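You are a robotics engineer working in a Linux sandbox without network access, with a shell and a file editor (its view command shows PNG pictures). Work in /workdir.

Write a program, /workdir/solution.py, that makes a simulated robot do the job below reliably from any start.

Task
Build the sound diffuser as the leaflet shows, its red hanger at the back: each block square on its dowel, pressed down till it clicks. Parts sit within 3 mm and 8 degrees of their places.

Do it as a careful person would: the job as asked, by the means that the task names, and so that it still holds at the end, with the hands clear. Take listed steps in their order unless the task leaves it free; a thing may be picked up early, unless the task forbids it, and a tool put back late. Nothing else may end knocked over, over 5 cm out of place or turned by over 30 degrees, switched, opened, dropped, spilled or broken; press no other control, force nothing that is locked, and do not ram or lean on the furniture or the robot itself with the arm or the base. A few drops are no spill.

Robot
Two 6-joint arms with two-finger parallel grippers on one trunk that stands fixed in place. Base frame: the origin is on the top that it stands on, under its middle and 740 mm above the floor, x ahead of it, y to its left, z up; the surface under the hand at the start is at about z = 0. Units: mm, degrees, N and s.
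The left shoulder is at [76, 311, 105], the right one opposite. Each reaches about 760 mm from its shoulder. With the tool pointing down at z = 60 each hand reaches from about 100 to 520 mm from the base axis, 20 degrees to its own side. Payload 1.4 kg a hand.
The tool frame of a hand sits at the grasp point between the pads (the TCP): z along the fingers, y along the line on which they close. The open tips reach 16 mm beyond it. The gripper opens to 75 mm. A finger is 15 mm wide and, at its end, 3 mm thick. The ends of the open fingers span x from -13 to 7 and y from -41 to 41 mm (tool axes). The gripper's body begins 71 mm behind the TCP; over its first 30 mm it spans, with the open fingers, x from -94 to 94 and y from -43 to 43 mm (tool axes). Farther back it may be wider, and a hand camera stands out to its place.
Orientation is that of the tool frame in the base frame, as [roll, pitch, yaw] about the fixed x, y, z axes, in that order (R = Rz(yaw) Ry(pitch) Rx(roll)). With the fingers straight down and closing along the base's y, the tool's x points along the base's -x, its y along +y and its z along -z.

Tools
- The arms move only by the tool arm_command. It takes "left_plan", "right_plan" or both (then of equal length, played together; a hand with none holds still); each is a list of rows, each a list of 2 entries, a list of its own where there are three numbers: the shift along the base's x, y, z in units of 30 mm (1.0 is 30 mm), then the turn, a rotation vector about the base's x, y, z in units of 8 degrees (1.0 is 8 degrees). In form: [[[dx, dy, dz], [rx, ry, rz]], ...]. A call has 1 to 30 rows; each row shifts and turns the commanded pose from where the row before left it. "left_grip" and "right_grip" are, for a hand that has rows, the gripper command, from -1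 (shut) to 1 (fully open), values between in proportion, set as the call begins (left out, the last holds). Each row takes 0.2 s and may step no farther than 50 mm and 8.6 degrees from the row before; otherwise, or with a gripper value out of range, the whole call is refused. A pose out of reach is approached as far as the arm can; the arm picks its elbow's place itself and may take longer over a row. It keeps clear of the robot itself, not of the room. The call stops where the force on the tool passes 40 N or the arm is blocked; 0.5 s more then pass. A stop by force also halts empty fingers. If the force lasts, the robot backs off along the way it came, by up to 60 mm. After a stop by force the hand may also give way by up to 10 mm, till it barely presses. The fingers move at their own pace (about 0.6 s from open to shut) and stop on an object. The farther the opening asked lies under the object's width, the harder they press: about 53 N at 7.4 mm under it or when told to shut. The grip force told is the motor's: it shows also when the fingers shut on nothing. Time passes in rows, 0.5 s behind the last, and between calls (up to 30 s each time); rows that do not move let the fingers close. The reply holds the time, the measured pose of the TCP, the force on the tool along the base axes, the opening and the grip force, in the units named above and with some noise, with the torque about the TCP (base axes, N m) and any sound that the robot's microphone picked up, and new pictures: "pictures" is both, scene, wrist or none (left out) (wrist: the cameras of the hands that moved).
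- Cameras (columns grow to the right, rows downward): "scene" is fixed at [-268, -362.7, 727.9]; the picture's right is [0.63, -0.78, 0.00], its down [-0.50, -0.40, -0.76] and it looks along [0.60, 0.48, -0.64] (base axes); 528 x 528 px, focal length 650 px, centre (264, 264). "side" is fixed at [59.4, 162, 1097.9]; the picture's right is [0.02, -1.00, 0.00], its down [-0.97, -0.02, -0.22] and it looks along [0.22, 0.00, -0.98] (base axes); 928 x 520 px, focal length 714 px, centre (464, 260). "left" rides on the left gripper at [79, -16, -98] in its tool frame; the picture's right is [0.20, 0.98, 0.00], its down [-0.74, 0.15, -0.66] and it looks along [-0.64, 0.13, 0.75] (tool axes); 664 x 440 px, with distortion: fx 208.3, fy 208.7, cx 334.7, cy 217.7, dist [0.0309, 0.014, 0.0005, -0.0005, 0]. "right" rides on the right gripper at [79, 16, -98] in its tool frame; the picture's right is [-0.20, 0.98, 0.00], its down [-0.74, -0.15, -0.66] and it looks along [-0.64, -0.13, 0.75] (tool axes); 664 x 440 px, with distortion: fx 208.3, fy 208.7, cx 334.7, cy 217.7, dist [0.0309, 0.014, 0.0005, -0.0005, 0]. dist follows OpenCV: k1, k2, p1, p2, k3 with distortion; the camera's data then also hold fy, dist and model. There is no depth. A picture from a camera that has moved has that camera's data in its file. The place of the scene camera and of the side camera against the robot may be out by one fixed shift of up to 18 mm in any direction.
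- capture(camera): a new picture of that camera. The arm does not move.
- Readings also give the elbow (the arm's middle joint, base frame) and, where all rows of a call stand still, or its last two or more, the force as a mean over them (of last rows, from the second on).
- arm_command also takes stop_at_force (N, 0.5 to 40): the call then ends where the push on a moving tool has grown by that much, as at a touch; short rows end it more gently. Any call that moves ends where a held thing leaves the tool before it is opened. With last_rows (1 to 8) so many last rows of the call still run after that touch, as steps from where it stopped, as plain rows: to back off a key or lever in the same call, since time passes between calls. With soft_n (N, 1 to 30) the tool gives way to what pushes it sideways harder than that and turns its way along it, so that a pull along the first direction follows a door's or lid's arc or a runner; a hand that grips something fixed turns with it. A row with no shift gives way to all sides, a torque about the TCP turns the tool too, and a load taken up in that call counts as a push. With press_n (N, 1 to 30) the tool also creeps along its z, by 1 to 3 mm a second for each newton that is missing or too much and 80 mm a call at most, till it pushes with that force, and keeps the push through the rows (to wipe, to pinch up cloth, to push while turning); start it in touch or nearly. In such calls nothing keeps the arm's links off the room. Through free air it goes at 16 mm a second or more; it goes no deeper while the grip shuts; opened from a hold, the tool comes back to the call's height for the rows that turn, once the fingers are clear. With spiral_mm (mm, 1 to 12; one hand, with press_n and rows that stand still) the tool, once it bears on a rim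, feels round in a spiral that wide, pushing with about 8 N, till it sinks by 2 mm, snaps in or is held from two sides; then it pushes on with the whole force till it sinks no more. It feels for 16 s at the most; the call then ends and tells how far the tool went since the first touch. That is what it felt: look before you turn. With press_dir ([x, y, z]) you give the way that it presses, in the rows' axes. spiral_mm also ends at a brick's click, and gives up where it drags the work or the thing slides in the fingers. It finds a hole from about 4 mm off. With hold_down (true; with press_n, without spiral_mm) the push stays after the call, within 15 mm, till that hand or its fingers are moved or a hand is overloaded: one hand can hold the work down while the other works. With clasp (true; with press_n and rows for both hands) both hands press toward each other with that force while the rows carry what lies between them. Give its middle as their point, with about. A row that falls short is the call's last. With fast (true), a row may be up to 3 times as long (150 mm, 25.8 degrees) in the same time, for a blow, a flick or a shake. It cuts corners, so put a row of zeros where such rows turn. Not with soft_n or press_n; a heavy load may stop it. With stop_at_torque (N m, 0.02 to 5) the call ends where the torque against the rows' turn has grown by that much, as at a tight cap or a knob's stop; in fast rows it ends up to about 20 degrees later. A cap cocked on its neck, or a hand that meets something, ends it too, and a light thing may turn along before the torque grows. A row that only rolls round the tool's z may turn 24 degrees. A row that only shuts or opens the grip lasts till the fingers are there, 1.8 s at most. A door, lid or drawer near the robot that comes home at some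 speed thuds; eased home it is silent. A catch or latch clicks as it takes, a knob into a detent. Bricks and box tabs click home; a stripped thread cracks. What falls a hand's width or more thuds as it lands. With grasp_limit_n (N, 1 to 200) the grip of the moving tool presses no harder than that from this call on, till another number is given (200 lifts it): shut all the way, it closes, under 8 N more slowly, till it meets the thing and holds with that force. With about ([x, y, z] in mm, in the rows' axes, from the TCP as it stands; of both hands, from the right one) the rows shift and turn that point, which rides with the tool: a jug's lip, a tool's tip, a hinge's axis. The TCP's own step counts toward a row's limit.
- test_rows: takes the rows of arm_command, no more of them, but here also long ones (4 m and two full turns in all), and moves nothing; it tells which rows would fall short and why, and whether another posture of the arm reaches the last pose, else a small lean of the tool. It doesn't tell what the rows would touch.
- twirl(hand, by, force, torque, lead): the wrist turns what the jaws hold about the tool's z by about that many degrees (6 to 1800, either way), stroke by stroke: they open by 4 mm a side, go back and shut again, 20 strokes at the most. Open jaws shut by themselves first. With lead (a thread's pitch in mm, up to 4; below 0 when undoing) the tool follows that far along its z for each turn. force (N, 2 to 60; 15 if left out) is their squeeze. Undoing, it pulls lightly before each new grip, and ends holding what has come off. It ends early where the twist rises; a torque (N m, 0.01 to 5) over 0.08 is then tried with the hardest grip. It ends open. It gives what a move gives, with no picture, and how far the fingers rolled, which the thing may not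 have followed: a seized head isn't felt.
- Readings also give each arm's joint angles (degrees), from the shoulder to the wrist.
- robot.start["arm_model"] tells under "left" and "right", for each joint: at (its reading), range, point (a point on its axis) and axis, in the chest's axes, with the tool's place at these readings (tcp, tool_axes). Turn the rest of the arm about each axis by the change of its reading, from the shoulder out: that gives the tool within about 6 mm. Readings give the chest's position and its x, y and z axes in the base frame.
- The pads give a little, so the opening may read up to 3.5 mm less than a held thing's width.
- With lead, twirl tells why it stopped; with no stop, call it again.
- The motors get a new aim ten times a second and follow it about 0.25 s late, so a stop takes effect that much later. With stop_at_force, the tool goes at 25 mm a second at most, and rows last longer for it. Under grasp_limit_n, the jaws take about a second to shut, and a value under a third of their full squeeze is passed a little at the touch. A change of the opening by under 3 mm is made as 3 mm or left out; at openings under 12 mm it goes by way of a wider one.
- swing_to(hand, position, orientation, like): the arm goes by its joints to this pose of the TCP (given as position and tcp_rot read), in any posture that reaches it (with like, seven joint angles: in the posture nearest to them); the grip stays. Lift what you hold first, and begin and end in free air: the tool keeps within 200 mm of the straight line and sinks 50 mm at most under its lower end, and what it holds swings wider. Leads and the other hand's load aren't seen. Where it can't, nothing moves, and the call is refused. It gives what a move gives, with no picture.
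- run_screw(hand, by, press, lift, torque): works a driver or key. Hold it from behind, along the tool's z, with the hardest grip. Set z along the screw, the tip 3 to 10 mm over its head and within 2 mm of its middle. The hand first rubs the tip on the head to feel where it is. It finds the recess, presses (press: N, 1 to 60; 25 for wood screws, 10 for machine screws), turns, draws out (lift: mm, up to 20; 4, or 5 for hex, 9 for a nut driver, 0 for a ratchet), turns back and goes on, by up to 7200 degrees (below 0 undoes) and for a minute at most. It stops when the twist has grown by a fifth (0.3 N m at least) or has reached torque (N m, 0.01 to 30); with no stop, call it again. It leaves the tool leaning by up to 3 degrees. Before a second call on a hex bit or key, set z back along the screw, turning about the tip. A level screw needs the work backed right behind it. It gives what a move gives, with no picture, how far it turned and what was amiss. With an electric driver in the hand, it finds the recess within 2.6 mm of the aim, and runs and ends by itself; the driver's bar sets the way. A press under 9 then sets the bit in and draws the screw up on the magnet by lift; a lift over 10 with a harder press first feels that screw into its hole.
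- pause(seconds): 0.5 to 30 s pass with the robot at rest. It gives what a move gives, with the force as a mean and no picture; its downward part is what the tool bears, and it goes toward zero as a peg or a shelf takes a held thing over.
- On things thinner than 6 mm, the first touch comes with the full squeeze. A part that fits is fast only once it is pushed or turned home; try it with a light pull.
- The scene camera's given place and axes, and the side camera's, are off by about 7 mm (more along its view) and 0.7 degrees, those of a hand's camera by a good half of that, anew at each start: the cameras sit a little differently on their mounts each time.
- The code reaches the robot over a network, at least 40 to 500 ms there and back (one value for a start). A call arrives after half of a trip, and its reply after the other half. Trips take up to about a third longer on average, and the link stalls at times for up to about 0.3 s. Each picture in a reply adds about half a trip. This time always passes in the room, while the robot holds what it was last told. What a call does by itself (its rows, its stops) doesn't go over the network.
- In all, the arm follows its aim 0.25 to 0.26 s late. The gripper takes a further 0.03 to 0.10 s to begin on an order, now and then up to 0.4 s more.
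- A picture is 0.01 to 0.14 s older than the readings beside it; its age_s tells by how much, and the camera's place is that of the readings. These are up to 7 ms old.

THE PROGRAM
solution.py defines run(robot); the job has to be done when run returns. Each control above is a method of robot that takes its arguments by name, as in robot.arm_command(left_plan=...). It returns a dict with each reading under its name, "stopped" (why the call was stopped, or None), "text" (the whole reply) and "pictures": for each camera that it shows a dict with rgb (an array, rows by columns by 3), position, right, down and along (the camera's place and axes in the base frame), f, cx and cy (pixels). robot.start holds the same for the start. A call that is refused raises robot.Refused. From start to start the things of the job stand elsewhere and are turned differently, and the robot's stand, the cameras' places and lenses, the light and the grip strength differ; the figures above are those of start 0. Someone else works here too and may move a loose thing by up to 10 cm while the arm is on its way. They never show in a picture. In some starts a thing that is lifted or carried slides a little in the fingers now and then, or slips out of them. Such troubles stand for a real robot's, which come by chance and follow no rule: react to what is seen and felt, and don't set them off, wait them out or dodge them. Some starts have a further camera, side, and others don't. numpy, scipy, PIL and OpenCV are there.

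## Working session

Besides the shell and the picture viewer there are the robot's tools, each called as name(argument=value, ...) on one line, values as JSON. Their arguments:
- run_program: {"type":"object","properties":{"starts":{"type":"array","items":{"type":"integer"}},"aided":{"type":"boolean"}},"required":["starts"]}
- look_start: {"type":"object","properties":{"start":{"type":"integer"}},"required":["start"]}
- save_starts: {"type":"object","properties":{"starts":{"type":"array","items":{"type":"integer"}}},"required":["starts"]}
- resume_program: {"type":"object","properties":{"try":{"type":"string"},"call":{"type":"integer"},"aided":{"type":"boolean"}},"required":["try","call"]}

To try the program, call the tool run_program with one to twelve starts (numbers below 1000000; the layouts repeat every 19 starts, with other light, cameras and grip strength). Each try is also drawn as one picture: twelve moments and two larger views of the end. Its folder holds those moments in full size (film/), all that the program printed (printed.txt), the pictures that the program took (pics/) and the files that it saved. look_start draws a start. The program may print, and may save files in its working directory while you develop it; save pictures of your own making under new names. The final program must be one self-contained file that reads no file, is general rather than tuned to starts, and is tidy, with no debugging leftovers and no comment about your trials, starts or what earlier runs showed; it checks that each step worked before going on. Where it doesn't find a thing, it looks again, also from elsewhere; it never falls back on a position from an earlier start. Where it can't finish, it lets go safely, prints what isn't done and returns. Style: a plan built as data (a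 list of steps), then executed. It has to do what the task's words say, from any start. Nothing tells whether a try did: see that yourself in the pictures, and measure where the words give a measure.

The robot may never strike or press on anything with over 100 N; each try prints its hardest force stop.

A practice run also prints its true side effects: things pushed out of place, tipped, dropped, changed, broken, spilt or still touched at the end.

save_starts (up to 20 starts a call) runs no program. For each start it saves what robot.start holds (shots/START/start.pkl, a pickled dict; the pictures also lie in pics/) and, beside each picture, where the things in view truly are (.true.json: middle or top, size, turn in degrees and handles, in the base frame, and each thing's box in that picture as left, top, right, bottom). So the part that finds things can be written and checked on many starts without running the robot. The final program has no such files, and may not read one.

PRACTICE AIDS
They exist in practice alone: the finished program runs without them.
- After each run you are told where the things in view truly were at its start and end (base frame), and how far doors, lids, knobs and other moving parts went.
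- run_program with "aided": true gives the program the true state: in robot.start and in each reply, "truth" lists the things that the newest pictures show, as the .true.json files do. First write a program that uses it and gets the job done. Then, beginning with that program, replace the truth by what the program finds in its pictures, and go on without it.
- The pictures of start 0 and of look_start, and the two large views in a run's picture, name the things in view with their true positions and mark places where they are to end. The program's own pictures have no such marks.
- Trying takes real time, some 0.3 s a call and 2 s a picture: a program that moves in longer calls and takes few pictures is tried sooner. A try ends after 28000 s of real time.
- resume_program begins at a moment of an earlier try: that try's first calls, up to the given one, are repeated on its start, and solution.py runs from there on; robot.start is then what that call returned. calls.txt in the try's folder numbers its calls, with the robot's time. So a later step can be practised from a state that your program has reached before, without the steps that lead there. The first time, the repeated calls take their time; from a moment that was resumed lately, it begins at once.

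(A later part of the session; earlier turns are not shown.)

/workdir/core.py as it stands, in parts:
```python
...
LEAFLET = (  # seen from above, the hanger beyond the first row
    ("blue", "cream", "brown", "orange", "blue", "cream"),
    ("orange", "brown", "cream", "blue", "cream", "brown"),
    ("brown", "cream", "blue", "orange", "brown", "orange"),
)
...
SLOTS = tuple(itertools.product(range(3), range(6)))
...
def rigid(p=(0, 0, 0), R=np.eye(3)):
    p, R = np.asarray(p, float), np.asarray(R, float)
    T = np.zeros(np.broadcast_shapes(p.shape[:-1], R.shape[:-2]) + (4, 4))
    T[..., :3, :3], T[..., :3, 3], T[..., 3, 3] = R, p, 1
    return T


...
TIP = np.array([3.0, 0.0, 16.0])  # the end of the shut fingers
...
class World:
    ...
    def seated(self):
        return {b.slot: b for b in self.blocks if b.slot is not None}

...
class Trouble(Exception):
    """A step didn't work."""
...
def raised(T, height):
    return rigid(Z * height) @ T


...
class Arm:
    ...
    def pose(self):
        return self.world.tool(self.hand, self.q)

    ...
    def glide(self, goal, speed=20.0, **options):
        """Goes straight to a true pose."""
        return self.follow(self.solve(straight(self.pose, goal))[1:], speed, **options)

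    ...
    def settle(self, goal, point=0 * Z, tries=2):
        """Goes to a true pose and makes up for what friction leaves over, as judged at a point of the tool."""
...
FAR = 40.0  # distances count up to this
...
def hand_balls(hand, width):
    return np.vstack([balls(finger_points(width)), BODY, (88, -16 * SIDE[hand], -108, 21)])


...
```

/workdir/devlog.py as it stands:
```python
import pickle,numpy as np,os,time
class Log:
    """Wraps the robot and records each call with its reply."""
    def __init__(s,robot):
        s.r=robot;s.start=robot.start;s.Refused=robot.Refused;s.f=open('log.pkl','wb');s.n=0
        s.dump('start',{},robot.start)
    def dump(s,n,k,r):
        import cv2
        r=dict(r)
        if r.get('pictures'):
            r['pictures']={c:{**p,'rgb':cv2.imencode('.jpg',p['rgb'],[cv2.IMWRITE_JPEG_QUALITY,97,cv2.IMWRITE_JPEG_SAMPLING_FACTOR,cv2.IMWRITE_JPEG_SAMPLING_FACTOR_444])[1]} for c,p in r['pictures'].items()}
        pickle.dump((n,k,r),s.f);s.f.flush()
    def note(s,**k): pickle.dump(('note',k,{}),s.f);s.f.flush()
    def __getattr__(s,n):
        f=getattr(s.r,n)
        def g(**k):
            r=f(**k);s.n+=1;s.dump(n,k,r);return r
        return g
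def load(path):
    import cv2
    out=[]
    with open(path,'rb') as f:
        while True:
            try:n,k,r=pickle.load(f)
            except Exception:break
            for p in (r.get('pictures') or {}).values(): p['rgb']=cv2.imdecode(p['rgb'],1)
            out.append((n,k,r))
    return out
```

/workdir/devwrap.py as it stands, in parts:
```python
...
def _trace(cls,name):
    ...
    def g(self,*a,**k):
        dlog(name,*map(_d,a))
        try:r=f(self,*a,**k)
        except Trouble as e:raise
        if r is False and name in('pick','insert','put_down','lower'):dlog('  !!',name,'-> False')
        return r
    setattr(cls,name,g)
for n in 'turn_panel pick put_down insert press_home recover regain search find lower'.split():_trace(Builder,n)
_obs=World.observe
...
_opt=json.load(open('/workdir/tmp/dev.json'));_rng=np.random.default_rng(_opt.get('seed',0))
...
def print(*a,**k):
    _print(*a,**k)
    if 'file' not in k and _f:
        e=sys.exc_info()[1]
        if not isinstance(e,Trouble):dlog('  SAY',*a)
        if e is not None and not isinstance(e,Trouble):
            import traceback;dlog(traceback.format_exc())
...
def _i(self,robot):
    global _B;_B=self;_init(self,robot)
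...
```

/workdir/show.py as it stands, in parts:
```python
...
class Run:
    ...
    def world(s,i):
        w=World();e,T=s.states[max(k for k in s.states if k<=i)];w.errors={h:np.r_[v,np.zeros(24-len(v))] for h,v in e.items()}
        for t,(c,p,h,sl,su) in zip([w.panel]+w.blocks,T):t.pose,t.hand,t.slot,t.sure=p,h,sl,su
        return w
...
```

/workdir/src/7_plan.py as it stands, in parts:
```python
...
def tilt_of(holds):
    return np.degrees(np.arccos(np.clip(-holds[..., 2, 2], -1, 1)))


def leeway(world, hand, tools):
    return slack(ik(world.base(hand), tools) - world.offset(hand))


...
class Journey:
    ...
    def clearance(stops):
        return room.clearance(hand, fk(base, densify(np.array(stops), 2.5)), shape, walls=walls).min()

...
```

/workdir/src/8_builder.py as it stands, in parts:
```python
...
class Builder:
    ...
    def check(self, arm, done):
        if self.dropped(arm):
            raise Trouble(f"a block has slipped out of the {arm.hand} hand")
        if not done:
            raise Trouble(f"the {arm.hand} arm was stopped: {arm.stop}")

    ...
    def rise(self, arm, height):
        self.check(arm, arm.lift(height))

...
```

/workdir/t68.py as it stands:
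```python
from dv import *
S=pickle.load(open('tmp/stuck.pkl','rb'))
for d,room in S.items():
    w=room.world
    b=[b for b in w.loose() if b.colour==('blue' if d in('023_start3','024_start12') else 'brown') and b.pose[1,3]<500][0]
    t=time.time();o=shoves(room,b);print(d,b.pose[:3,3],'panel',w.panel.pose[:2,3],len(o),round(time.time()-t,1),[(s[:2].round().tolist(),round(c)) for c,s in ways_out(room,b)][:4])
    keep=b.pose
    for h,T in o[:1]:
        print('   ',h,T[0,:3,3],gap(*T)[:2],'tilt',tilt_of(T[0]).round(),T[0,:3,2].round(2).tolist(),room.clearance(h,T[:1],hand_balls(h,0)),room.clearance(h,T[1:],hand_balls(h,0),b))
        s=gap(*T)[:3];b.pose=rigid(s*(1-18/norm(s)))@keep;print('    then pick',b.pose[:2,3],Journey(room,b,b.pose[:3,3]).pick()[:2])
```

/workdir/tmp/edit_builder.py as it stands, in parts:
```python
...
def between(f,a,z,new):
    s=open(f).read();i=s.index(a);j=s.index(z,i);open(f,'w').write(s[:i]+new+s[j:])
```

```bash
cd /workdir; export OMP_NUM_THREADS=1; cat > tmp/e7.py <<'EOF'
exec(open('/workdir/tmp/edit_builder.py').read())
P,B='src/7_plan.py','src/8_builder.py'
between(P,'        tools = np.array([starts, rigid(shift','    return [option[1:] for','''        tools = rigid(np.linspace(0, shift + np.outer(back, way), 4)) @ starts
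        spare = leeway(room.world, hand, np.array([starts, tools[-1], raised(starts, 40)])).min(0) - 3
        good = np.nonzero((spare > 0) & (tilt_of(starts) < 56))[0]
        clear = np.full(len(starts), FAR)
        for poses, skip in zip(tools, (None, block, block, block)):
            if len(good):
                clear[good] = np.minimum(clear[good], room.clearance(hand, poses[good], hand_balls(hand, 0), skip))
                good = good[clear[good] > -2]
        options += [(cost + 40 * np.exp(-clear[i] / 4) + 10 * np.exp(-spare[i] / 5) + 0.1 * tilt_of(starts[i]),
                     hand, tools[[0, -1], i]) for i in good]
''')
between(B,'''        self.check(arm, arm.settle(raised(start, 40), TIP, 1)''','''        self.rise(arm, 45)
        return True

    def tool_for''','''        self.check(arm, arm.settle(raised(start, 40), TIP, 1) and arm.glide(start, 8, free=False))
        if arm.pose[2, 3] - start[2, 3] > 10:
            raise Trouble("the fingers met something on their way down")
        self.check(arm, arm.glide(end, 7, free=False))
''')
EOF
python3 tmp/e7.py; cat >> devwrap.py <<'EOF'
if 'resume' in _opt:
    PLAN=PLAN[:1]+PLAN[2:]
    def _i2(self,robot):
        _i(self,robot);free=_opt['resume'][min(_opt['resume'],key=lambda k:abs(float(k)-robot.start['clock']))]
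        for b,s in zip(self.world.blocks,SLOTS):
            if list(s) not in free:b.slot,b.home=s,True
    Builder.__init__=_i2
EOF
sed -i "s/'turn_panel pick put_down/'turn_panel shove pick put_down/; s/name in('pick',/name in('shove','pick',/" devwrap.py
python3 - <<'EOF'
import json
from dv import *
S=pickle.load(open('tmp/stuck.pkl','rb'));o={}
for d,t in (('024_start1',2533),('024_start4',2079),('024_start12',2721)):o[t]=[list(s) for s in SLOTS if s not in S[d].world.seated()]
o[1074]=[list(s) for s in SLOTS if LEAFLET[s[0]][s[1]] in('blue','brown') or s==(1,0)]
json.dump({'resume':o},open('tmp/dev.json','w'));print(o)
EOF
bash dev.sh; python3 t68.py | cut -c1-150
```

```text
{2533: [[2, 4]], 2079: [[2, 4]], 2721: [[0, 2], [0, 4], [1, 1], [1, 5], [2, 0], [2, 4]], 1074: [[0, 0], [0, 2], [0, 4], [1, 0], [1, 1], [1, 3], [1, 5], [2, 0], [2, 2], [2, 4]]}
023_start1 [429.9 291.   19.8] panel [328.7 210.1] 0 1.9 [([0.0, 135.0], -65), ([-12.0, 43.0], -43)]
023_start3 [309.7 123.7  78.1] panel [330.  191.2] 302 1.6 [([-43.0, 12.0], -94), ([-130.0, 35.0], -82), ([-87.0, 23.0], -79), ([-45.0, 0.0], -72)]
    left [357.4  87.9  77.4] [-59.8  34.5] tilt 24.0 [0.35, 0.2, -0.91] [7.7] [8.4]
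    then pick [265.5 149.2] (np.float64(15.990289060072561), 'left')
023_start10 [ 523.7 -140.5   19.9] panel [223.6 105.6] 446 1.3 [([-78.0, -45.0], -102), ([-87.0, -23.0], -102), ([-64.0, -64.0], -100), ([-68.0, -117.
    right [ 562.1 -188.9   28.5] [-103.9  103.9] tilt 24.0 [0.35, 0.2, -0.91] [6.3] [3.6]
    then pick [432.4 -49.2] (np.float64(15.025731130537235), 'right')
023_start12 [165.6 214.4  19.6] panel [330.6 156.1] 2410 3.6 [([-35.0, -130.0], -113), ([-0.0, -135.0], -110), ([-23.0, -87.0], -106), ([-45.0, -78.0]
    left [181.2 265.5  27.6] [ -41.2 -153.6] tilt 15.0 [-0.13, -0.22, -0.97] [11.7] [11.7]
    then pick [129.1  78.2] (np.float64(12.476393218018854), 'left')
024_start1 [444.5 363.4  25.3] panel [308.  205.7] 13 1.3 [([-117.0, 67.0], -97), ([-64.0, 64.0], -94), ([-78.0, 45.0], -93), ([-67.0, 117.0], -86)]
    left [453.3 305.1  29.4] [-38. 142.] tilt 28.0 [0.45, -0.12, -0.88] [-0.2] [3.1]
    then pick [411.1 488. ] (np.float64(17.524805357278105), 'left')
024_start4 [265.4 232.5  26.2] panel [289.7  76.9] 1014 5.3 [([87.0, 23.0], -98), ([0.0, 90.0], -96), ([0.0, 135.0], -95), ([130.0, 35.0], -93)]
    left [195.  240.1  28.4] [114.   0.] tilt 19.0 [0.14, -0.3, -0.94] [11.1] [12.]
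    then pick [361.4 232.5] (np.float64(22.312239691932454), 'left')
024_start12 [103.8   2.9  20.2] panel [292.9 204.2] 864 2.5 [([43.0, -12.0], -127), ([87.0, -23.0], -126), ([39.0, -23.0], -125), ([78.0, -45.0], -125
    right [ 80.  -57.2  26.6] [57.  98.7] tilt 46.0 [-0.31, 0.64, -0.7] [6.] [9.8]
    then pick [151.8  86. ] (np.float64(17.63914564232485), 'right')
```

```bash
cd /workdir; cat tmp/dev.json; wc -l src/*.py core.py tmp/core_v25.py; cat devwrap.py | head -120
```

```text
{"resume": {"2533": [[2, 4]], "2079": [[2, 4]], "2721": [[0, 2], [0, 4], [1, 1], [1, 5], [2, 0], [2, 4]], "1074": [[0, 0], [0, 2], [0, 4], [1, 0], [1, 1], [1, 3], [1, 5], [2, 0], [2, 2], [2, 4]]}}   188 src/1_geometry.py
   332 src/2_pictures.py
   414 src/3_world.py
   180 src/4_blocks.py
   206 src/5_arm.py
   118 src/6_room.py
   258 src/7_plan.py
   564 src/8_builder.py
  2274 core.py
  2198 tmp/core_v25.py
  6732 total
# dev instrumentation: appended after core for development runs
import sys,time,pickle,functools
sys.path.insert(0,'/workdir')
from devlog import Log
np.set_printoptions(precision=1,suppress=True,linewidth=220)
_f=None;_robot=None;_B=None
def dlog(*a):
    print(f'[{_robot.n}]',*a,file=_f,flush=True)
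def _d(x):
    if isinstance(x,Thing):
        p=x.pose;return f"{x.colour}#{(x.span.start-54)//6}"+('' if p is None else f"{'(hand)' if x.hand else '|' if p[2,2]>.7 else '_'}{p[:3,3]}s{x.sure:.1f}")
    if isinstance(x,Arm):return x.hand
    if isinstance(x,np.ndarray) and x.shape==(4,4):return f"T{x[:3,3]}t{np.degrees(np.arctan2(-x[2,0],-x[2,2])):.0f}y{heading(x@rigid(R=spin(1,180))):.0f}"
    if isinstance(x,(list,tuple)):return '('+' '.join(_d(i) for i in x)+')' if len(x)<7 else f'<{len(x)}>'
    if isinstance(x,(View,Journey)) or callable(x):return ''
    return str(x)[:40]
def _trace(cls,name):
    f=getattr(cls,name)
    @functools.wraps(f)
    def g(self,*a,**k):
        dlog(name,*map(_d,a))
        try:r=f(self,*a,**k)
        except Trouble as e:raise
        if r is False and name in('shove','pick','insert','put_down','lower'):dlog('  !!',name,'-> False')
        return r
    setattr(cls,name,g)
for n in 'turn_panel shove pick put_down insert press_home recover regain search find lower'.split():_trace(Builder,n)
_obs=World.observe
def _observe(self,view,sought=()):
    was={t:t.pose for t in [self.panel]+self.blocks if t.pose is not None}
    gone=_obs(self,view,sought)
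    s=''
    for t in dict.fromkeys([self.panel,*sought,*gone,*filter(None,[self.held(view.hand)])]):
        if t.pose is not None:
            c,sh=self.agreement(view,t);s+=f' {t.colour}:{c}/{sh:.2f}{gap(was[t],t.pose)}'
    dlog('    look',view.hand,s,'GONE '+' '.join(map(_d,gone)) if gone else '')
    _robot.note(state=(self.errors,[(t.colour,t.pose,t.hand,t.slot,t.sure) for t in [self.panel]+self.blocks]),n=_robot.n)
    return gone
World.observe=_observe
_cmd=Arm.command
def _command(self,*a,**k):
    r=_cmd(self,*a,**k);rp=self.reply;b=self.world.held(self.hand)
    F=np.array(rp[self.hand+'_wrist_force']);s=''
    fr=sys._getframe(1)
    names=[]
    while fr:names.append(fr.f_code.co_name);fr=fr.f_back
    if b and 'insert' in names and 'hover' not in names and self.world.panel.pose is not None:
        P=inv(self.world.panel.pose)@self.pose@b.pose;ft=apply(P,-Z*HEIGHT[b.colour]/2);sl=min(SLOTS,key=lambda s:norm(slot_place(s)-ft))
        s=f" foot{ft-slot_place(sl)-Z*FLOOR} lean{np.degrees(P[:2,2])} yaw{wrap(heading(P),90):.1f}"
    if s or self.stop or rp.get('heard') or norm(F)>9:dlog('      cmd',[n for n in names if n not in('follow','glide','g','nudge','_command2')][0],s,'F',F,'w',self.width,rp.get('heard') or '',(self.stop or '')[:150])
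    return r
Arm.command=_command
_snd=Arm.send
def _send(self,rows,**k):
    z=self.pose[2,3];r=_snd(self,rows,**k)
    if 'press_n' in k or 'stop_at_force' in k:dlog('  !! SPIRAL' if 'press_n' in k else '  !! RESYNC','dz',round(self.pose[2,3]-z,1),self.reply[self.hand+'_wrist_force'],self.reply.get('heard') or '',self.stop,[l for l in self.reply['text'].split('\n') if 'first touch' in l])
    return r
Arm.send=_send
import json
_opt=json.load(open('/workdir/tmp/dev.json'));_rng=np.random.default_rng(_opt.get('seed',0))
_cmd2=Arm.command
def _command2(self,aims=(),rest=2,width=None):
    fr=sys._getframe(2);b=self.world.held(self.hand)
    if b and b.colour in _opt.get('colours',HEIGHT) and fr.f_code.co_name=='travel' and len(aims)>6 and _rng.random()<_opt.get('drop',0):
        k=int(_rng.uniform(_opt.get('from',.2),1)*(len(aims)-2));dlog('  !! TEST DROP',_d(b))
        _cmd2(self,aims[:k],0) if k else None;_cmd2(self,aims[k:k+3],1,60);_cmd2(self,(),4,0);self.stop='left the tool';return False
    return _cmd2(self,aims,rest,width)
Arm.command=_command2
_print=print
def print(*a,**k):
    _print(*a,**k)
    if 'file' not in k and _f:
        e=sys.exc_info()[1]
        if not isinstance(e,Trouble):dlog('  SAY',*a)
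        if e is not None and not isinstance(e,Trouble):
            import traceback;dlog(traceback.format_exc())
_rec=Builder.recover
_ti=Trouble.__init__
def _tinit(self,*a):_ti(self,*a);dlog('  !! TROUBLE',*a)
Trouble.__init__=_tinit
_slide=slide_seen
def slide_seen(view,mount,pose,colour):
    r=_slide(view,mount,pose,colour)
    if r is not None:dlog('  SLID',gap(pose,r))
    return r
_init=Builder.__init__
def _i(self,robot):
    global _B;_B=self;_init(self,robot)
Builder.__init__=_i
_run=run
def run(robot):
    global _f,_robot,_rng
    _rng=np.random.default_rng(_opt.get('seed',0)+int(abs(sum(robot.start['left_position'])*10)))
    _f=open('trace.txt','w');_robot=Log(robot);t=time.process_time()
    try:_run(_robot)
    finally:
        w=_B.world
        print('calls',_robot.n,'cpu',round(time.process_time()-t),'seated',len(w.seated()),'home',sum(b.home for b in w.blocks),'heading',None if w.panel.pose is None else round(heading(w.panel.pose),1))
if 'resume' in _opt:
    PLAN=PLAN[:1]+PLAN[2:]
    def _i2(self,robot):
        _i(self,robot);free=_opt['resume'][min(_opt['resume'],key=lambda k:abs(float(k)-robot.start['clock']))]
        for b,s in zip(self.world.blocks,SLOTS):
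            if list(s) not in free:b.slot,b.home=s,True
    Builder.__init__=_i2
```

```bash
cd /workdir; diff tmp/core_v25.py core.py
```

```text
124a125
> TIP = np.array([3.0, 0.0, 16.0])  # the end of the shut fingers
556a558
>         self.tries = 0  # how often a hand has set out for it since it was last held
1205c1207
<     def rows(self, aims):
---
>     def rows(self, aims, long=False):
1208c1210
<             parts = 1 + int(max(norm(step[:3]) / 48, norm(step[3:]) / 8.3))
---
>             parts = 1 if long else 1 + int(max(norm(step[:3]) / 48, norm(step[3:]) / 8.3))
1316,1317c1318,1320
<     def reaches(self, aims):
<         return "hand would fall short" not in self.robot.test_rows(**{self.hand + "_plan": self.rows(aims)})["text"]
---
>     def reaches(self, aims, long=False):
>         reply = self.robot.test_rows(**{self.hand + "_plan": self.rows(aims, long)})
>         return "hand would fall short" not in reply["text"]
1602a1606,1647
> def ways_out(room, block):
>     """The best shifts along the table that take a block to where it can be picked up, each after its cost."""
>     shifts = np.concatenate([length * spin(2, np.arange(0, 360, 15)) @ X for length in (45, 90, 135)])
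>     outline = apply(block.pose, block_edges(block.colour, 12.0)[:, :3])
>     points = outline + np.linspace(0, 1, 12)[:, None, None, None] * shifts[:, None]
>     space = np.min([np.maximum(*(room.to_walls(hand, points) for hand in HANDS))]
>                    + [box_distance(points, *box) for box in room.obstacles(block)], 0).min(-1)
>     ends, on_table = rigid(shifts) @ block.pose, outline[:, 2].min() < TRAY_TOP / 2
>     picks = np.min([hold_costs(room, hand, block, ends, grasps(block.colour)[0], 30)[0] for hand in HANDS], (0, 2))
>     reach = np.min([norm((ends - BASE[hand])[:, :2, 3]) for hand in HANDS], 0)
>     blocked, edge = np.maximum(np.minimum(space[0], 2) - space.min(0), 0), sample(room.to_edge, cells(ends[:, :3, 3]))
>     cost = (3 * picks + 6 * blocked - 0.5 * np.minimum(space[-1], 50) - np.minimum(edge, 70) + 0.1 * norm(shifts)
>             + 0.3 * np.maximum(abs(reach - 320) - 80, 0) + 20 * abs(sample(room.bare, cells(points[-1])).mean(-1) - on_table)
>             - 40 * abs(shifts @ block.pose[:3, :3]).max(1) / norm(shifts))
>     good = np.isfinite(cost) & (blocked < 8) & (edge > 12)
>     return sorted(zip(cost[good], shifts[good]), key=lambda way: way[0])[:30]
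> 
> 
> def shoves(room, block):
>     """Ways to push a block out of a tight place with the shut fingers, the best first:
>     each as the hand and its poses beside the block and at the end."""
>     yaw, tilt, roll, back = (a.ravel() for a in np.meshgrid(np.arange(0, 360, 15), np.arange(-45, 46, 15),
>                                                            np.arange(-36, 37, 12), (12, 24)))
>     half, options = block_half(block.colour), []
>     low = block.pose[:3, 3] + Z * (14 - abs(block.pose[2, :3]) @ half)
>     for (cost, shift), hand in itertools.product(ways_out(room, block), HANDS):
>         way = shift / norm(shift)
>         behind = low - np.outer(back + (half / (abs(way @ block.pose[:3, :3]) + 1e-6)).min(), way)
>         starts = tool_pose(behind, yaw, tilt, roll) @ rigid(-TIP)
>         tools = rigid(np.linspace(0, shift + np.outer(back, way), 4)) @ starts
>         spare = leeway(room.world, hand, np.array([starts, tools[-1], raised(starts, 40)])).min(0) - 3
>         good = np.nonzero((spare > 0) & (tilt_of(starts) < 56))[0]
>         clear = np.full(len(starts), FAR)
>         for poses, skip in zip(tools, (None, block, block, block)):
>             if len(good):
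>                 clear[good] = np.minimum(clear[good], room.clearance(hand, poses[good], hand_balls(hand, 0), skip))
>                 good = good[clear[good] > -2]
>         options += [(cost + 40 * np.exp(-clear[i] / 4) + 10 * np.exp(-spare[i] / 5) + 0.1 * tilt_of(starts[i]),
>                      hand, tools[[0, -1], i]) for i in good]
>     return [option[1:] for option in sorted(options, key=lambda option: option[0])]
> 
> 
1647c1692
<         tools = path @ tool_pose(Z * (FLOOR + 3.5), yaw, tilt) @ rigid((-3, 0, -16))
---
>         tools = path @ tool_pose(Z * (FLOOR + 3.5), yaw, tilt) @ rigid(-TIP)
1875c1920
<         block.hand, block.askew, block.alarms = hand, tilted, 0
---
>         block.hand, block.askew, block.alarms, block.tries = hand, tilted, 0, 0
1878a1924,1944
>     def shove(self, block):
>         """Pushes a block out of a tight place; False if the arms reach no way to."""
>         fresh = (way for way in shoves(self.room, block) if not self.room.setbacks(way[0], way[1][:1]))
>         for hand, tools in itertools.islice(fresh, 60):
>             arm, before = self.use(hand), block.pose
>             self.room.failures.append((hand, tools[0]))
>             if arm.reaches(arm.solve(np.array([raised(tools[0], 40), *tools])) - self.world.offset(hand), long=True):
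>                 break
>         else:
>             return False
>         self.hover(arm, tools[0], 40, 0)
>         self.look_closely(arm, block, [block])
>         start, end = rigid(gap(before, block.pose)[:3]) @ tools
>         self.world.lose(block, block.pose[:3, 3] + 0.6 * gap(start, end)[:3])
>         self.check(arm, arm.settle(raised(start, 40), TIP, 1) and arm.glide(start, 8, free=False))
>         if arm.pose[2, 3] - start[2, 3] > 10:
>             raise Trouble("the fingers met something on their way down")
>         self.check(arm, arm.glide(end, 7, free=False))
>         self.rise(arm, 45)
>         return True
> 
1991,1992c2057,2058
<         world, tip = self.world, np.array([3.0, 0, 16])
<         holds = tool_pose(Z * HEIGHT[block.colour] / 2, 0, np.array([10, 20, 30])) @ rigid(-tip)
---
>         world = self.world
>         holds = tool_pose(Z * HEIGHT[block.colour] / 2, 0, np.array([10, 20, 30])) @ rigid(-TIP)
2006c2072
<         self.check(arm, arm.settle(raised(tool, 18), tip) and arm.glide(raised(tool, -3), 6, free=False))
---
>         self.check(arm, arm.settle(raised(tool, 18), TIP) and arm.glide(raised(tool, -3), 6, free=False))
2009c2075
<             self.push(arm, tip, PUSHES)
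---
>             self.push(arm, TIP, PUSHES)
2106c2172
<         best = (np.inf,)
---
>         options = []
2112,2113c2178,2179
<             best = min(best, (*journey.pick(), journey), key=lambda option: option[0])
<             if best[0] < TIGHT:
---
>             options.append((*journey.pick(), journey))
>             if options[-1][0] < TIGHT:
2115,2120c2181
<         if np.isfinite(best[0]):
<             _, hand, tool, journey = best
<             if self.pick(journey.block, hand, tool) and journey.block in wanted:
<                 self.bring(journey)
<             return False
<         if any(block.colour == colour for block in world.missing()):
---
>         if not options:
2122c2183,2198
<         raise Trouble(f"no {colour} block can be picked up")
---
>             raise Trouble(f"a {colour} block is missing")
>         cost, hand, tool, journey = min(options, key=lambda option: option[0])
>         if self.fetch(journey.block, cost, hand, tool) and journey.block in wanted:
>             self.bring(journey)
>         return False
> 
>     def fetch(self, block, cost, hand, tool):
>         """Picks a block up, but pushes it clear first if it lies tight or picking keeps failing; True once it is held."""
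>         lies_low = block.pose[2, 3] - abs(block.pose[2, :3]) @ block_half(block.colour) < FLOOR
>         due = np.isinf(cost) or (lies_low and block.tries % 3 == 0 and (cost > TIGHT or block.tries > 0))
>         block.tries += 1
>         if due and block.tries < 14 and self.shove(block):
>             return False
>         if np.isinf(cost):
>             raise Trouble(f"a {block.colour} block can't be picked up")
>         return self.pick(block, hand, tool)
```

```bash
cd /workdir; cat src/8_builder.py
```

```text
# -------------------------------------------------------------------------------------- the job

SURVEY = {  # where each hand's camera looks first, and with what yaw
    "left": (((350, 570), 40), ((280, 470), 0), ((400, 450), 0), ((380, 440), -60), ((370, 380), 70),
             ((290, 260), 10), ((300, 170), -60), ((300, 110), -10)),
    "right": (((370, -320), -30), ((290, -200), 0), ((400, -160), 0), ((380, -180), -65), ((380, -100), 70),
              ((290, -50), 0), ((300, 60), 60), ((290, 100), 15)),
}
PUSHES = (11, 17, 23, 29, 34, 39, 44)  # N, tried in turn until a block clicks
FOOT_SEEN_OFF = np.array([-1.2, 0.0])  # the hand's camera sees a held block's foot this far off, in the tool's axes
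FEELERS = ((0, 0), (0, 0), (2, 0), (0, 0), (-2, 0), (0, 2), (0, 0), (0, -2), (3, 0), (0, 0), (-3, 0))  # after each miss


def foot(block):
    """The mouth of a held block's hole, in the tool's frame."""
    return apply(block.pose, -Z * HEIGHT[block.colour] / 2)


class Builder:
    def __init__(self, robot):
        self.robot, self.world = robot, World()
        self.room = Room(self.world)
        self.arms = {hand: Arm(robot, self.world, hand) for hand in HANDS}
        self.strokes = 0  # how often the panel has been taken hold of
        self.attempt = None  # the hand and the tool pose that the present move is for

    # Moving

    def check(self, arm, done):
        if self.dropped(arm):
            raise Trouble(f"a block has slipped out of the {arm.hand} hand")
        if not done:
            raise Trouble(f"the {arm.hand} arm was stopped: {arm.stop}")

    def dropped(self, arm):
        return self.world.held(arm.hand) and arm.width < WIDTH - 8

    def shape(self, hand, width=0):
        block, balls = self.world.held(hand), hand_balls(hand, max(width, self.arms[hand].width))
        return np.vstack([balls, block_balls(block.colour, block.pose)]) if block else balls

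    def travel(self, arm, goal, width=None):
        """Takes an arm to these joint angles by a clear way; if it is stopped, it goes back the way it came."""
        margin = 33 if self.world.held(arm.hand) else 25
        stops = route(self.room, arm.hand, arm.joints, goal, self.shape(arm.hand, width or 0), margin)
        way, arm.parked = densify(np.vstack([arm.joints, stops])), False
        done = arm.follow(stops, width=width)
        if not done and not self.dropped(arm):
            stop = arm.stop
            arm.follow(way[norm(way - arm.joints).argmin()::-1], 20)
            arm.stop = stop
        self.check(arm, done)

    def hover(self, arm, tool, height, width=None):
        self.attempt = arm.hand, tool
        self.travel(arm, lifted(self.world.base(arm.hand), arm.solve(tool), tool[2, 3] + height), width)

    def rise(self, arm, height):
        self.check(arm, arm.lift(height))

    def park(self, arm):
        if not arm.parked:
            side = SIDE[arm.hand]
            self.travel(arm, arm.solve(tool_pose((250, 475 * side, 175), 35 * side, 10)))
            arm.parked = True

    def use(self, hand):
        """This hand's arm, with the other out of its way."""
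        for other in self.arms.values():
            if other.hand != hand:
                self.park(other)
        return self.arms[hand]

    def opening(self, hand, tool, block):
        """As wide an opening as the things around a block allow."""
        clear = {width: self.room.clearance(hand, tool[None], hand_balls(hand, width), block)[0] for width in (64, 58, RELEASE, 46)}
        enough = max(min(clear[RELEASE], 8.5), min(clear[46], 0)) - 0.5
        return next(width for width in clear if clear[width] >= enough)

    # Looking

    def look(self, arm, subject=None, sought=()):
        """Takes a picture and learns from it; things that have gone from their places count as lost."""
        world, view = self.world, arm.look()
        world.loosen(world.panel, [0.3, 0.3, 0, 0, 0, 0.1])
        for thing in world.observe(view, sought):
            if thing is world.panel:
                count, share = world.agreement(view, thing)
                if thing is subject or (count > 40 and share < 0.2):
                    world.lose(thing, thing.pose[:3, 3])
            elif not thing.hand and (thing is subject or thing.alarms < 2) and world.colour_seen(view, thing) < 0.4:
                thing.alarms += 1
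                world.lose(thing, thing.pose[:3, 3])
        for block in world.seated().values() if world.panel.pose is not None else ():
            block.checked = block.checked or world.colour_seen(view, block) > 0.4
        self.room.learn(view)
        return view

    def look_closely(self, arm, subject=None, sought=()):
        """A look on which the next move relies."""
        view = self.look(arm, subject, sought)
        if self.world.lost():
            raise Trouble("something isn't where it was")
        return view

    def look_at(self, target, yaws, worth=None, heights=np.arange(150, 221, 10), hands=HANDS):
        """Looks at a point from the best clear place that a hand reaches; None if there is none."""
        options = []
        for hand in hands:
            tools, cost = viewpoints(hand, target, yaws, heights)
            if len(tools):
                cost = cost + 25 * (self.arms[hand].parked + self.room.setbacks(hand, tools))
                cost -= worth(tools @ self.world.mount(hand)) if worth else 0
                order = np.argsort(cost)[:400]
                clear = self.room.clearance(hand, tools[order], self.shape(hand), walls=10) > 28
                options += [(cost[i], hand, tools[i]) for i in order[clear][:1]]
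        if not options:
            return None
        _, hand, tool = min(options, key=lambda option: option[0])
        self.hover(self.use(hand), tool, 0)
        return self.look(self.arms[hand])

    def find(self, views):
        """Finds what is missing in these views."""
        world = self.world
        if world.panel.pose is None and not world.find_panel(views):
            return
        if detect_blocks(self.room, views):
            for view in sorted(views, key=lambda v: norm(v.pose[:2, 3] - world.panel.pose[:2, 3])):
                world.absorb(view, [world.panel] + world.near(view))
            for view, block in itertools.product(views, world.loose()):
                world.read_hole(view, block)
            for block, slot in itertools.product(world.loose(), SLOTS):
                if world.on_dowel(block, slot):
                    block.slot, block.pose, block.home = slot, None, False

    def search(self, targets, yaws, batch):
        """Looks at targets from several sides until nothing is missing."""
        views = []
        for i, (yaw, target) in enumerate(itertools.product(yaws, targets), 1):
            views += filter(None, [self.look_at(np.r_[target[:2], 10], yaw + np.array((-15, 0, 15)))])
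            if views and i % batch == 0:
                self.find(views[-8:])
                if self.world.panel.pose is not None and not self.world.missing():
                    return

    def search_all(self):
        self.search([(x, y) for y in range(640, -400, -170) for x in (220, 400)], (25, -35), 7)

    def regain(self):
        """Finds again what has been lost, first near where it was."""
        for thing in self.world.lost():
            if thing.pose is None:
                self.search([thing.last], (0, -70, 70, -35, 35, -105, 105, 15, -15), 3)
        if self.world.lost():
            self.search_all()
        if self.world.panel.pose is None:
            raise Trouble("the panel is nowhere to be seen")
        for thing in [self.world.panel] + self.world.blocks:
            thing.last = None

    def peek(self, block):
        """Looks at the ends of a lying block to learn where its hole is."""
        for yaws in (np.arange(-120, 121, 30), np.arange(-105, 106, 30)):
            if block.pose is None or block.sure >= 2 or block.pose[2, 2] > 0.7:
                return
            boxes = self.room.obstacles(block)
            faces = end_faces(block.pose, block.colour)
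            self.look_at(block.pose[:3, 3], yaws,
                         lambda eyes: 30 * np.max([hole_size(eyes[:, :3, 3], face, boxes) for face in faces], 0),
                         np.arange(60, 181, 30))

    # Handling a block

    def pick(self, block, hand, tool):
        """Picks a block up; False if a closer look has changed the plan."""
        def space():
            return self.room.clearance(hand, tool[None], hand_balls(hand, RELEASE), block)[0]

        world, arm = self.world, self.use(hand)
        hold, least = inv(block.pose) @ tool, min(space() - 1.5, 0)
        self.hover(arm, tool, 50, self.opening(hand, tool, block))
        world.loosen(block, [1, 1, 0, 0, 0, 1])
        view = self.look_closely(arm, block, [block])
        if world.agreement(view, block)[1] < 0.9:
            review(world, view, block)
        count, share = world.agreement(view, block)
        if count >= 10 and share < (0.45 if block.colour == "cream" else 0.65) and block.alarms < 2:
            block.alarms += 1
            world.lose(block, block.pose[:3, 3])
            raise Trouble(f"the {block.colour} block doesn't rest as it seemed to")
        change, tool = gap(tool, block.pose @ hold), block.pose @ hold
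        if norm(change) > 12 or leeway(world, hand, tool) < 1.5 or space() < least:
            return False
        self.check(arm, arm.settle(raised(tool, 30), PAD, 1) and arm.glide(tool, 12, free=False))
        if arm.pose[2, 3] - tool[2, 3] > 7:
            world.lose(block, block.pose[:3, 3])
            raise Trouble("the fingers met something on their way down")
        self.check(arm, arm.settle(tool, PAD, 1))
        arm.grip(0)
        if abs(arm.width - WIDTH + 1) > 3:
            arm.grip(max(arm.width + 10, RELEASE))
            world.lose(block, block.pose[:3, 3])
            raise Trouble(f"the fingers didn't close on the {block.colour} block")
        held, tilted = squared(inv(arm.pose) @ block.pose, Y), abs(block.pose[2, :3]).max() < 0.99
        held[1, 3], block.origin = 0, block.pose
        world.reset(block, held, [0.8, 0.3, 0.8, 0.3, 0.4, 0.3])
        block.hand, block.askew, block.alarms, block.tries = hand, tilted, 0, 0
        self.rise(arm, 30)
        return True

    def shove(self, block):
        """Pushes a block out of a tight place; False if the arms reach no way to."""
        fresh = (way for way in shoves(self.room, block) if not self.room.setbacks(way[0], way[1][:1]))
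        for hand, tools in itertools.islice(fresh, 60):
            arm, before = self.use(hand), block.pose
            self.room.failures.append((hand, tools[0]))
            if arm.reaches(arm.solve(np.array([raised(tools[0], 40), *tools])) - self.world.offset(hand), long=True):
                break
        else:
            return False
        self.hover(arm, tools[0], 40, 0)
        self.look_closely(arm, block, [block])
        start, end = rigid(gap(before, block.pose)[:3]) @ tools
        self.world.lose(block, block.pose[:3, 3] + 0.6 * gap(start, end)[:3])
        self.check(arm, arm.settle(raised(start, 40), TIP, 1) and arm.glide(start, 8, free=False))
        if arm.pose[2, 3] - start[2, 3] > 10:
            raise Trouble("the fingers met something on their way down")
        self.check(arm, arm.glide(end, 7, free=False))
        self.rise(arm, 45)
        return True

    def tool_for(self, block, place, lift, push=0):
        """The best pose of the tool that has the block, as it is held, at this place."""
        cost, tools = hold_costs(self.room, block.hand, block, place[None], inv(block.pose)[None], lift, push)
        if np.isinf(cost[0, 0]):
            raise Trouble("the block's place is out of reach as it is held")
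        return tools[0, 0]

    def release(self, arm, block):
        arm.relax()
        arm.grip(self.opening(arm.hand, arm.pose, block))
        block.hand = None

    def put_down(self, block, place):
        """Sets a block on the table; False if a closer look has changed the plan."""
        world, arm = self.world, self.use(block.hand)
        self.hover(arm, self.tool_for(block, place, 30), 40)
        before = block.pose
        self.look_closely(arm)
        if norm(gap(before, block.pose)) > 12:
            return False
        tool = min(place @ QUARTERS @ inv(block.pose), key=lambda T: norm(gap(T, arm.pose)))
        rough = 7 * block.askew
        self.check(arm, arm.settle(raised(tool, 14 + rough), PAD, 1) and arm.glide(raised(tool, -4 - rough), 6, free=False))
        if arm.pose[2, 3] - tool[2, 3] > 14:
            raise Trouble("something is in the way on the table")
        pose = squared(arm.pose @ block.pose, Z)
        pose[2, 3] = place[2, 3]
        self.release(arm, block)
        world.reset(block, pose, [2.5 + rough, 2.5 + rough, 0.4, 0.3, 0.3, 3])
        self.rise(arm, 45)
        return True

    def over_seat(self, block, slot, height):
        """The tool's pose with the block, as it is held, this far over its seat."""
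        tools = raised(self.world.panel.pose @ self.world.seat(slot) @ QUARTERS @ inv(block.pose), height)
        return min(tools, key=lambda T: norm(gap(T, self.arms[block.hand].pose)))

    def off_seat(self, block, slot):
        """Where the held block's foot is from its seat, in the panel's axes."""
        pose = inv(self.world.panel.pose) @ self.arms[block.hand].pose
        return apply(pose, foot(block)) - slot_place(slot) - Z * FLOOR

    def still_fits(self, block, slot, entry):
        """Whether the block can go to its seat from here."""
        arm, tools = self.arms[block.hand], np.array([self.over_seat(block, slot, h) for h in (0, entry + 12)])
        return (not block.askew and norm(gap(tools[1], arm.pose)) < 40 and leeway(self.world, arm.hand, tools).min() > 1
                and self.room.clearance(arm.hand, tools[:1], hand_balls(arm.hand, RELEASE))[0] > 0)

    def insert(self, block, slot):
        """Sets a block on its dowel and pushes it home; False if that has to be tried anew."""
        world, arm = self.world, self.use(block.hand)
        entry = entry_height(world, slot)
        self.hover(arm, self.tool_for(block, world.panel.pose @ world.seat(slot), entry + 20, USUAL_PUSH), entry + 28)
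        self.look_closely(arm, world.panel)
        while self.still_fits(block, slot, entry):
            self.check(arm, arm.settle(self.over_seat(block, slot, entry + 10), foot(block), 1))
            self.look_closely(arm, world.panel)
            if not self.still_fits(block, slot, entry):
                break
            if self.lower(arm, block, slot):
                self.push(arm, foot(block), PUSHES[:5])
                if not arm.clicked:
                    self.check(arm, True)
                self.release(arm, block)
                block.slot, block.pose, block.home = slot, None, arm.clicked
                world.loosen(world.panel, [1, 1, 0, 0, 0, 0.4])
                self.rise(arm, 45)
                return True
            block.misses += 1
            block.askew = block.misses % 3 == 0
            arm.relax()
            self.rise(arm, max(entry + 12 - self.off_seat(block, slot)[2], 5))
        self.rise(arm, 20)
        return False

    def lower(self, arm, block, slot):
        """Lowers the block past its neighbours onto the dowel; False if it comes to rest on an edge."""
        def over(gate):
            return not arm.clicked and self.off_seat(block, slot)[2] > gate[2] - 3

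        def sink(place):
            done = arm.glide(rigid(panel[:3, :3] @ place) @ self.over_seat(block, slot, 0), 7, free=False)
            self.check(arm, done or arm.clicked)
            off = self.off_seat(block, slot) - place
            return arm.clicked or (norm(off[:2]) < 6 and off[2] < 6)

        panel, arm.clicked = self.world.panel.pose, False
        hand_axes = squared(inv(panel) @ arm.pose, Z)[:3, :2]
        aside = hand_axes @ (FOOT_SEEN_OFF + FEELERS[block.misses % len(FEELERS)]) * (1, 1, 0)
        for gate in gates(self.world, slot) + aside:
            if over(gate) and not sink(gate + 4.5 * Z):
                return False
            if over(gate):
                self.check(arm, arm.thread(foot(block), apply(panel, slot_place(slot) + Z * FLOOR + gate)))
            if over(gate) and not sink(gate - 9 * Z):
                arm.feel_round()
                self.check(arm, True)
            if over(gate):
                return False
        return arm.clicked or sink(-2 * Z)

    def push(self, arm, point, forces):
        """Pushes down ever harder, as far as the arm can, until there is a click or nothing bears against the push."""
        level = apply(arm.pose, point)[2]
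        while forces and not arm.clicked and not arm.reaches(arm.pressing(forces[-1] + 3, point)):
            forces = forces[:-1]
        for force in forces:
            if arm.clicked or not arm.command([arm.pressing(force, point)], rest=3) or apply(arm.pose, point)[2] < level - 12:
                break

    def press_home(self, block):
        """Presses a block that sits on its dowel with the shut fingertips, until it clicks."""
        world = self.world
        holds = tool_pose(Z * HEIGHT[block.colour] / 2, 0, np.array([10, 20, 30])) @ rigid(-TIP)

        def best(hand):
            cost, tools = hold_costs(self.room, hand, None, (world.panel.pose @ world.seat(block.slot))[None],
                                     raised(holds, 6), 30, PUSHES[-2])
            return cost.min(), hand, raised(tools[0, cost.argmin()], -6)

        cost, hand, tool = min(map(best, HANDS), key=lambda option: option[0])
        if np.isinf(cost):
            raise Trouble("a block that hasn't clicked is out of reach")
        arm, on_panel = self.use(hand), inv(world.panel.pose) @ tool
        self.hover(arm, tool, 45, 0)
        self.look_closely(arm, world.panel)
        tool, arm.clicked = world.panel.pose @ on_panel, False
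        self.check(arm, arm.settle(raised(tool, 18), TIP) and arm.glide(raised(tool, -3), 6, free=False))
        seated = abs(arm.pose[2, 3] - tool[2, 3]) < 7
        if seated:
            self.push(arm, TIP, PUSHES)
            seated = arm.clicked or arm.pose[2, 3] > tool[2, 3] - 9
        arm.relax()
        block.home = seated
        if not seated:
            world.lose(block, tool[:3, 3])
            raise Trouble(f"the {block.colour} block isn't on its dowel")
        if not arm.clicked:
            print(f"The {block.colour} block at {block.slot} took the full push without a click.")
        self.rise(arm, 40)

    def recover(self):
        """After trouble: notes what has left the fingers and lifts the hands clear."""
        self.room.failures += filter(None, [self.attempt])
        self.attempt = None
        for arm in self.arms.values():
            if not arm.parked:
                arm.relax()
                block = self.world.held(arm.hand)
                if self.dropped(arm):
                    self.world.lose(block, (arm.pose @ block.pose)[:3, 3])
                if self.room.clearance(arm.hand, arm.pose[None], self.shape(arm.hand), walls=999)[0] < 25:
                    arm.lift(70)

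    # The steps of the plan; each tells whether it is done

    def survey(self):
        world, views = self.world, {hand: [] for hand in HANDS}
        for arm in self.arms.values():
            arm.glide(tool_pose(arm.pose[:3, 3] + 45 * Z, 0, 8), width=OPEN)
        for hand, arm in self.arms.items():
            for target, yaw in SURVEY[hand]:
                tools, cost = viewpoints(hand, np.r_[target, 0], [yaw])
                arm.follow([arm.solve(tools[cost.argmin()])])
                views[hand].append(arm.look())
            world.learn_mount(views[hand])
            if world.panel.pose is not None or world.find_panel(views[hand]):
                world.calibrate(views[hand])
                for view in views[hand]:
                    world.place_view(view)
                    self.room.learn(view)
            self.park(arm)
        views = views["left"] + views["right"]
        for view in views:
            world.place_view(view)
        self.find(views)
        if world.panel.pose is None or world.missing():
            self.search_all()
        return world.panel.pose is not None

    def turn_panel(self):
        world, panel = self.world, self.world.panel
        left = gap(panel.pose, panel_path(self.room)[-1])
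        if norm(left[3:]) < 3 and (norm(left[:3]) < 20 or self.strokes >= 3):
            return True
        hand, tools = panel_stroke(self.room)
        arm = self.use(hand)
        self.hover(arm, tools[0], 50, 66)
        self.look_closely(arm, panel)
        same, closer = panel_stroke(self.room)
        if same != hand or norm(gap(tools[0], closer[0])) > 25:
            return False
        self.check(arm, arm.settle(raised(closer[0], 22), PAD, 1) and arm.settle(closer[0], PAD))
        arm.grip(0)
        self.strokes += 1
        hold = inv(arm.pose) @ panel.pose
        try:
            if abs(arm.width - PITCH - 2 * DOWEL_RADIUS) < 3:
                self.check(arm, arm.glide(raised(closer[0], 12), 6, free=False)
                           and arm.follow(arm.solve(raised(closer, 12)), 14, free=False) and arm.glide(closer[-1], 5, free=False))
            moved = arm.pose @ hold
            world.reset(panel, rigid(moved[:3, 3] * (1, 1, 0) + Z * panel.pose[2, 3], spin(2, heading(moved))),
                        [4, 4, 0.2, 0.05, 0.05, 5])
            arm.grip(66)
            self.rise(arm, 110)
        except Trouble:
            arm.grip(66)
            world.lose(panel, arm.pose[:3, 3])
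            raise
        self.look_closely(arm, panel, [panel])
        return False

    def set_blocks(self, colour):
        world = self.world
        blocks = [b for b in world.blocks if b.colour == colour]
        for block in world.blocks:
            if block.hand:
                block.askew |= block.colour != colour
                self.bring(Journey(self.room, block, self.arms[block.hand].pose[:3, 3]))
                return False
        for block in blocks:
            if block.slot is not None and not block.home:
                self.press_home(block)
        if all(block.slot is not None for block in blocks):
            return True
        wanted = sorted((b for b in world.loose() if b.colour == colour), key=lambda b: b.pose[1, 3])
        in_the_way = [b for b in world.loose() if b.colour != colour and any(norm((b.pose - w.pose)[:3, 3]) < 100 for w in wanted)]
        options = []
        for block in wanted + in_the_way:
            self.peek(block)
            if world.lost():
                return False
            journey = Journey(self.room, block, block.pose[:3, 3])
            options.append((*journey.pick(), journey))
            if options[-1][0] < TIGHT:
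                break
        if not options:
            self.search_all()
            raise Trouble(f"a {colour} block is missing")
        cost, hand, tool, journey = min(options, key=lambda option: option[0])
        if self.fetch(journey.block, cost, hand, tool) and journey.block in wanted:
            self.bring(journey)
        return False

    def fetch(self, block, cost, hand, tool):
        """Picks a block up, but pushes it clear first if it lies tight or picking keeps failing; True once it is held."""
        lies_low = block.pose[2, 3] - abs(block.pose[2, :3]) @ block_half(block.colour) < FLOOR
        due = np.isinf(cost) or (lies_low and block.tries % 3 == 0 and (cost > TIGHT or block.tries > 0))
        block.tries += 1
        if due and block.tries < 14 and self.shove(block):
            return False
        if np.isinf(cost):
            raise Trouble(f"a {block.colour} block can't be picked up")
        return self.pick(block, hand, tool)

    def bring(self, journey):
        slot, place = journey.destination()
        if slot is None:
            self.put_down(journey.block, place)
        else:
            self.insert(journey.block, slot)

    def inspect(self):
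        world = self.world
        for yaw in (-30, 30):
            self.look_at(world.panel.pose[:3, 3] + 40 * Z, [yaw - 15, yaw, yaw + 15], heights=np.arange(170, 251, 10))
            if world.lost():
                return False
        unseen = [slot for slot, block in world.seated().items() if not block.checked]
        if unseen:
            raise Trouble(f"no picture shows the blocks at {unseen} in place")
        if abs(wrap(heading(world.panel.pose) - HEADING)) > 8:
            raise Trouble("the panel has been turned")
        return True

    def finish(self, back):
        """Sets down what the hands still hold, on a free spot or back where it was, and takes them clear."""
        for thing in self.world.lost():
            thing.last = None
        for block in filter(None, map(self.world.held, HANDS)):
            block.askew = True
            if back:
                self.put_down(block, block.origin)
            else:
                self.bring(Journey(self.room, block, self.arms[block.hand].pose[:3, 3]))
            return False
        for arm in self.arms.values():
            self.park(arm)
        return True

    def carry_out(self, step, *args, patience=72):
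        """Works at a step until it is done; False if troubles keep it from getting on."""
        progress, effort, troubled, told = len(self.world.seated()), 0, False, None
        while effort < patience:
            try:
                if troubled:
                    troubled = False
                    self.recover()
                if self.world.lost() and step is not Builder.finish:
                    self.regain()
                if step(self, *args):
                    return True
                effort += 1
            except (Trouble, self.robot.Refused, ValueError, TypeError, np.linalg.LinAlgError) as trouble:
                if str(trouble) != told:
                    print(f"Trying again: {trouble}.")
                effort, troubled, told = effort + 4, True, str(trouble)
            if len(self.world.seated()) > progress:
                progress, effort, told = len(self.world.seated()), 0, None
        return False


PLAN = (
    ("finding the panel and the blocks", Builder.survey),
    ("turning the hanger to the back", Builder.turn_panel),
    *((f"setting the {colour} blocks", Builder.set_blocks, colour) for colour in ("cream", "orange", "blue", "brown")),
    ("looking the work over", Builder.inspect),
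)


def run(robot):
    builder = Builder(robot)
    for number, (_, step, *args) in enumerate(PLAN):
        if not builder.carry_out(step, *args):
            print("Not done:", "; ".join(name for name, *_ in PLAN[number:]))
            break
    else:
        print("The diffuser is built.")
    if not any(builder.carry_out(Builder.finish, back, patience=24) for back in (False, True)):
        print("Not done: taking the hands clear")
```

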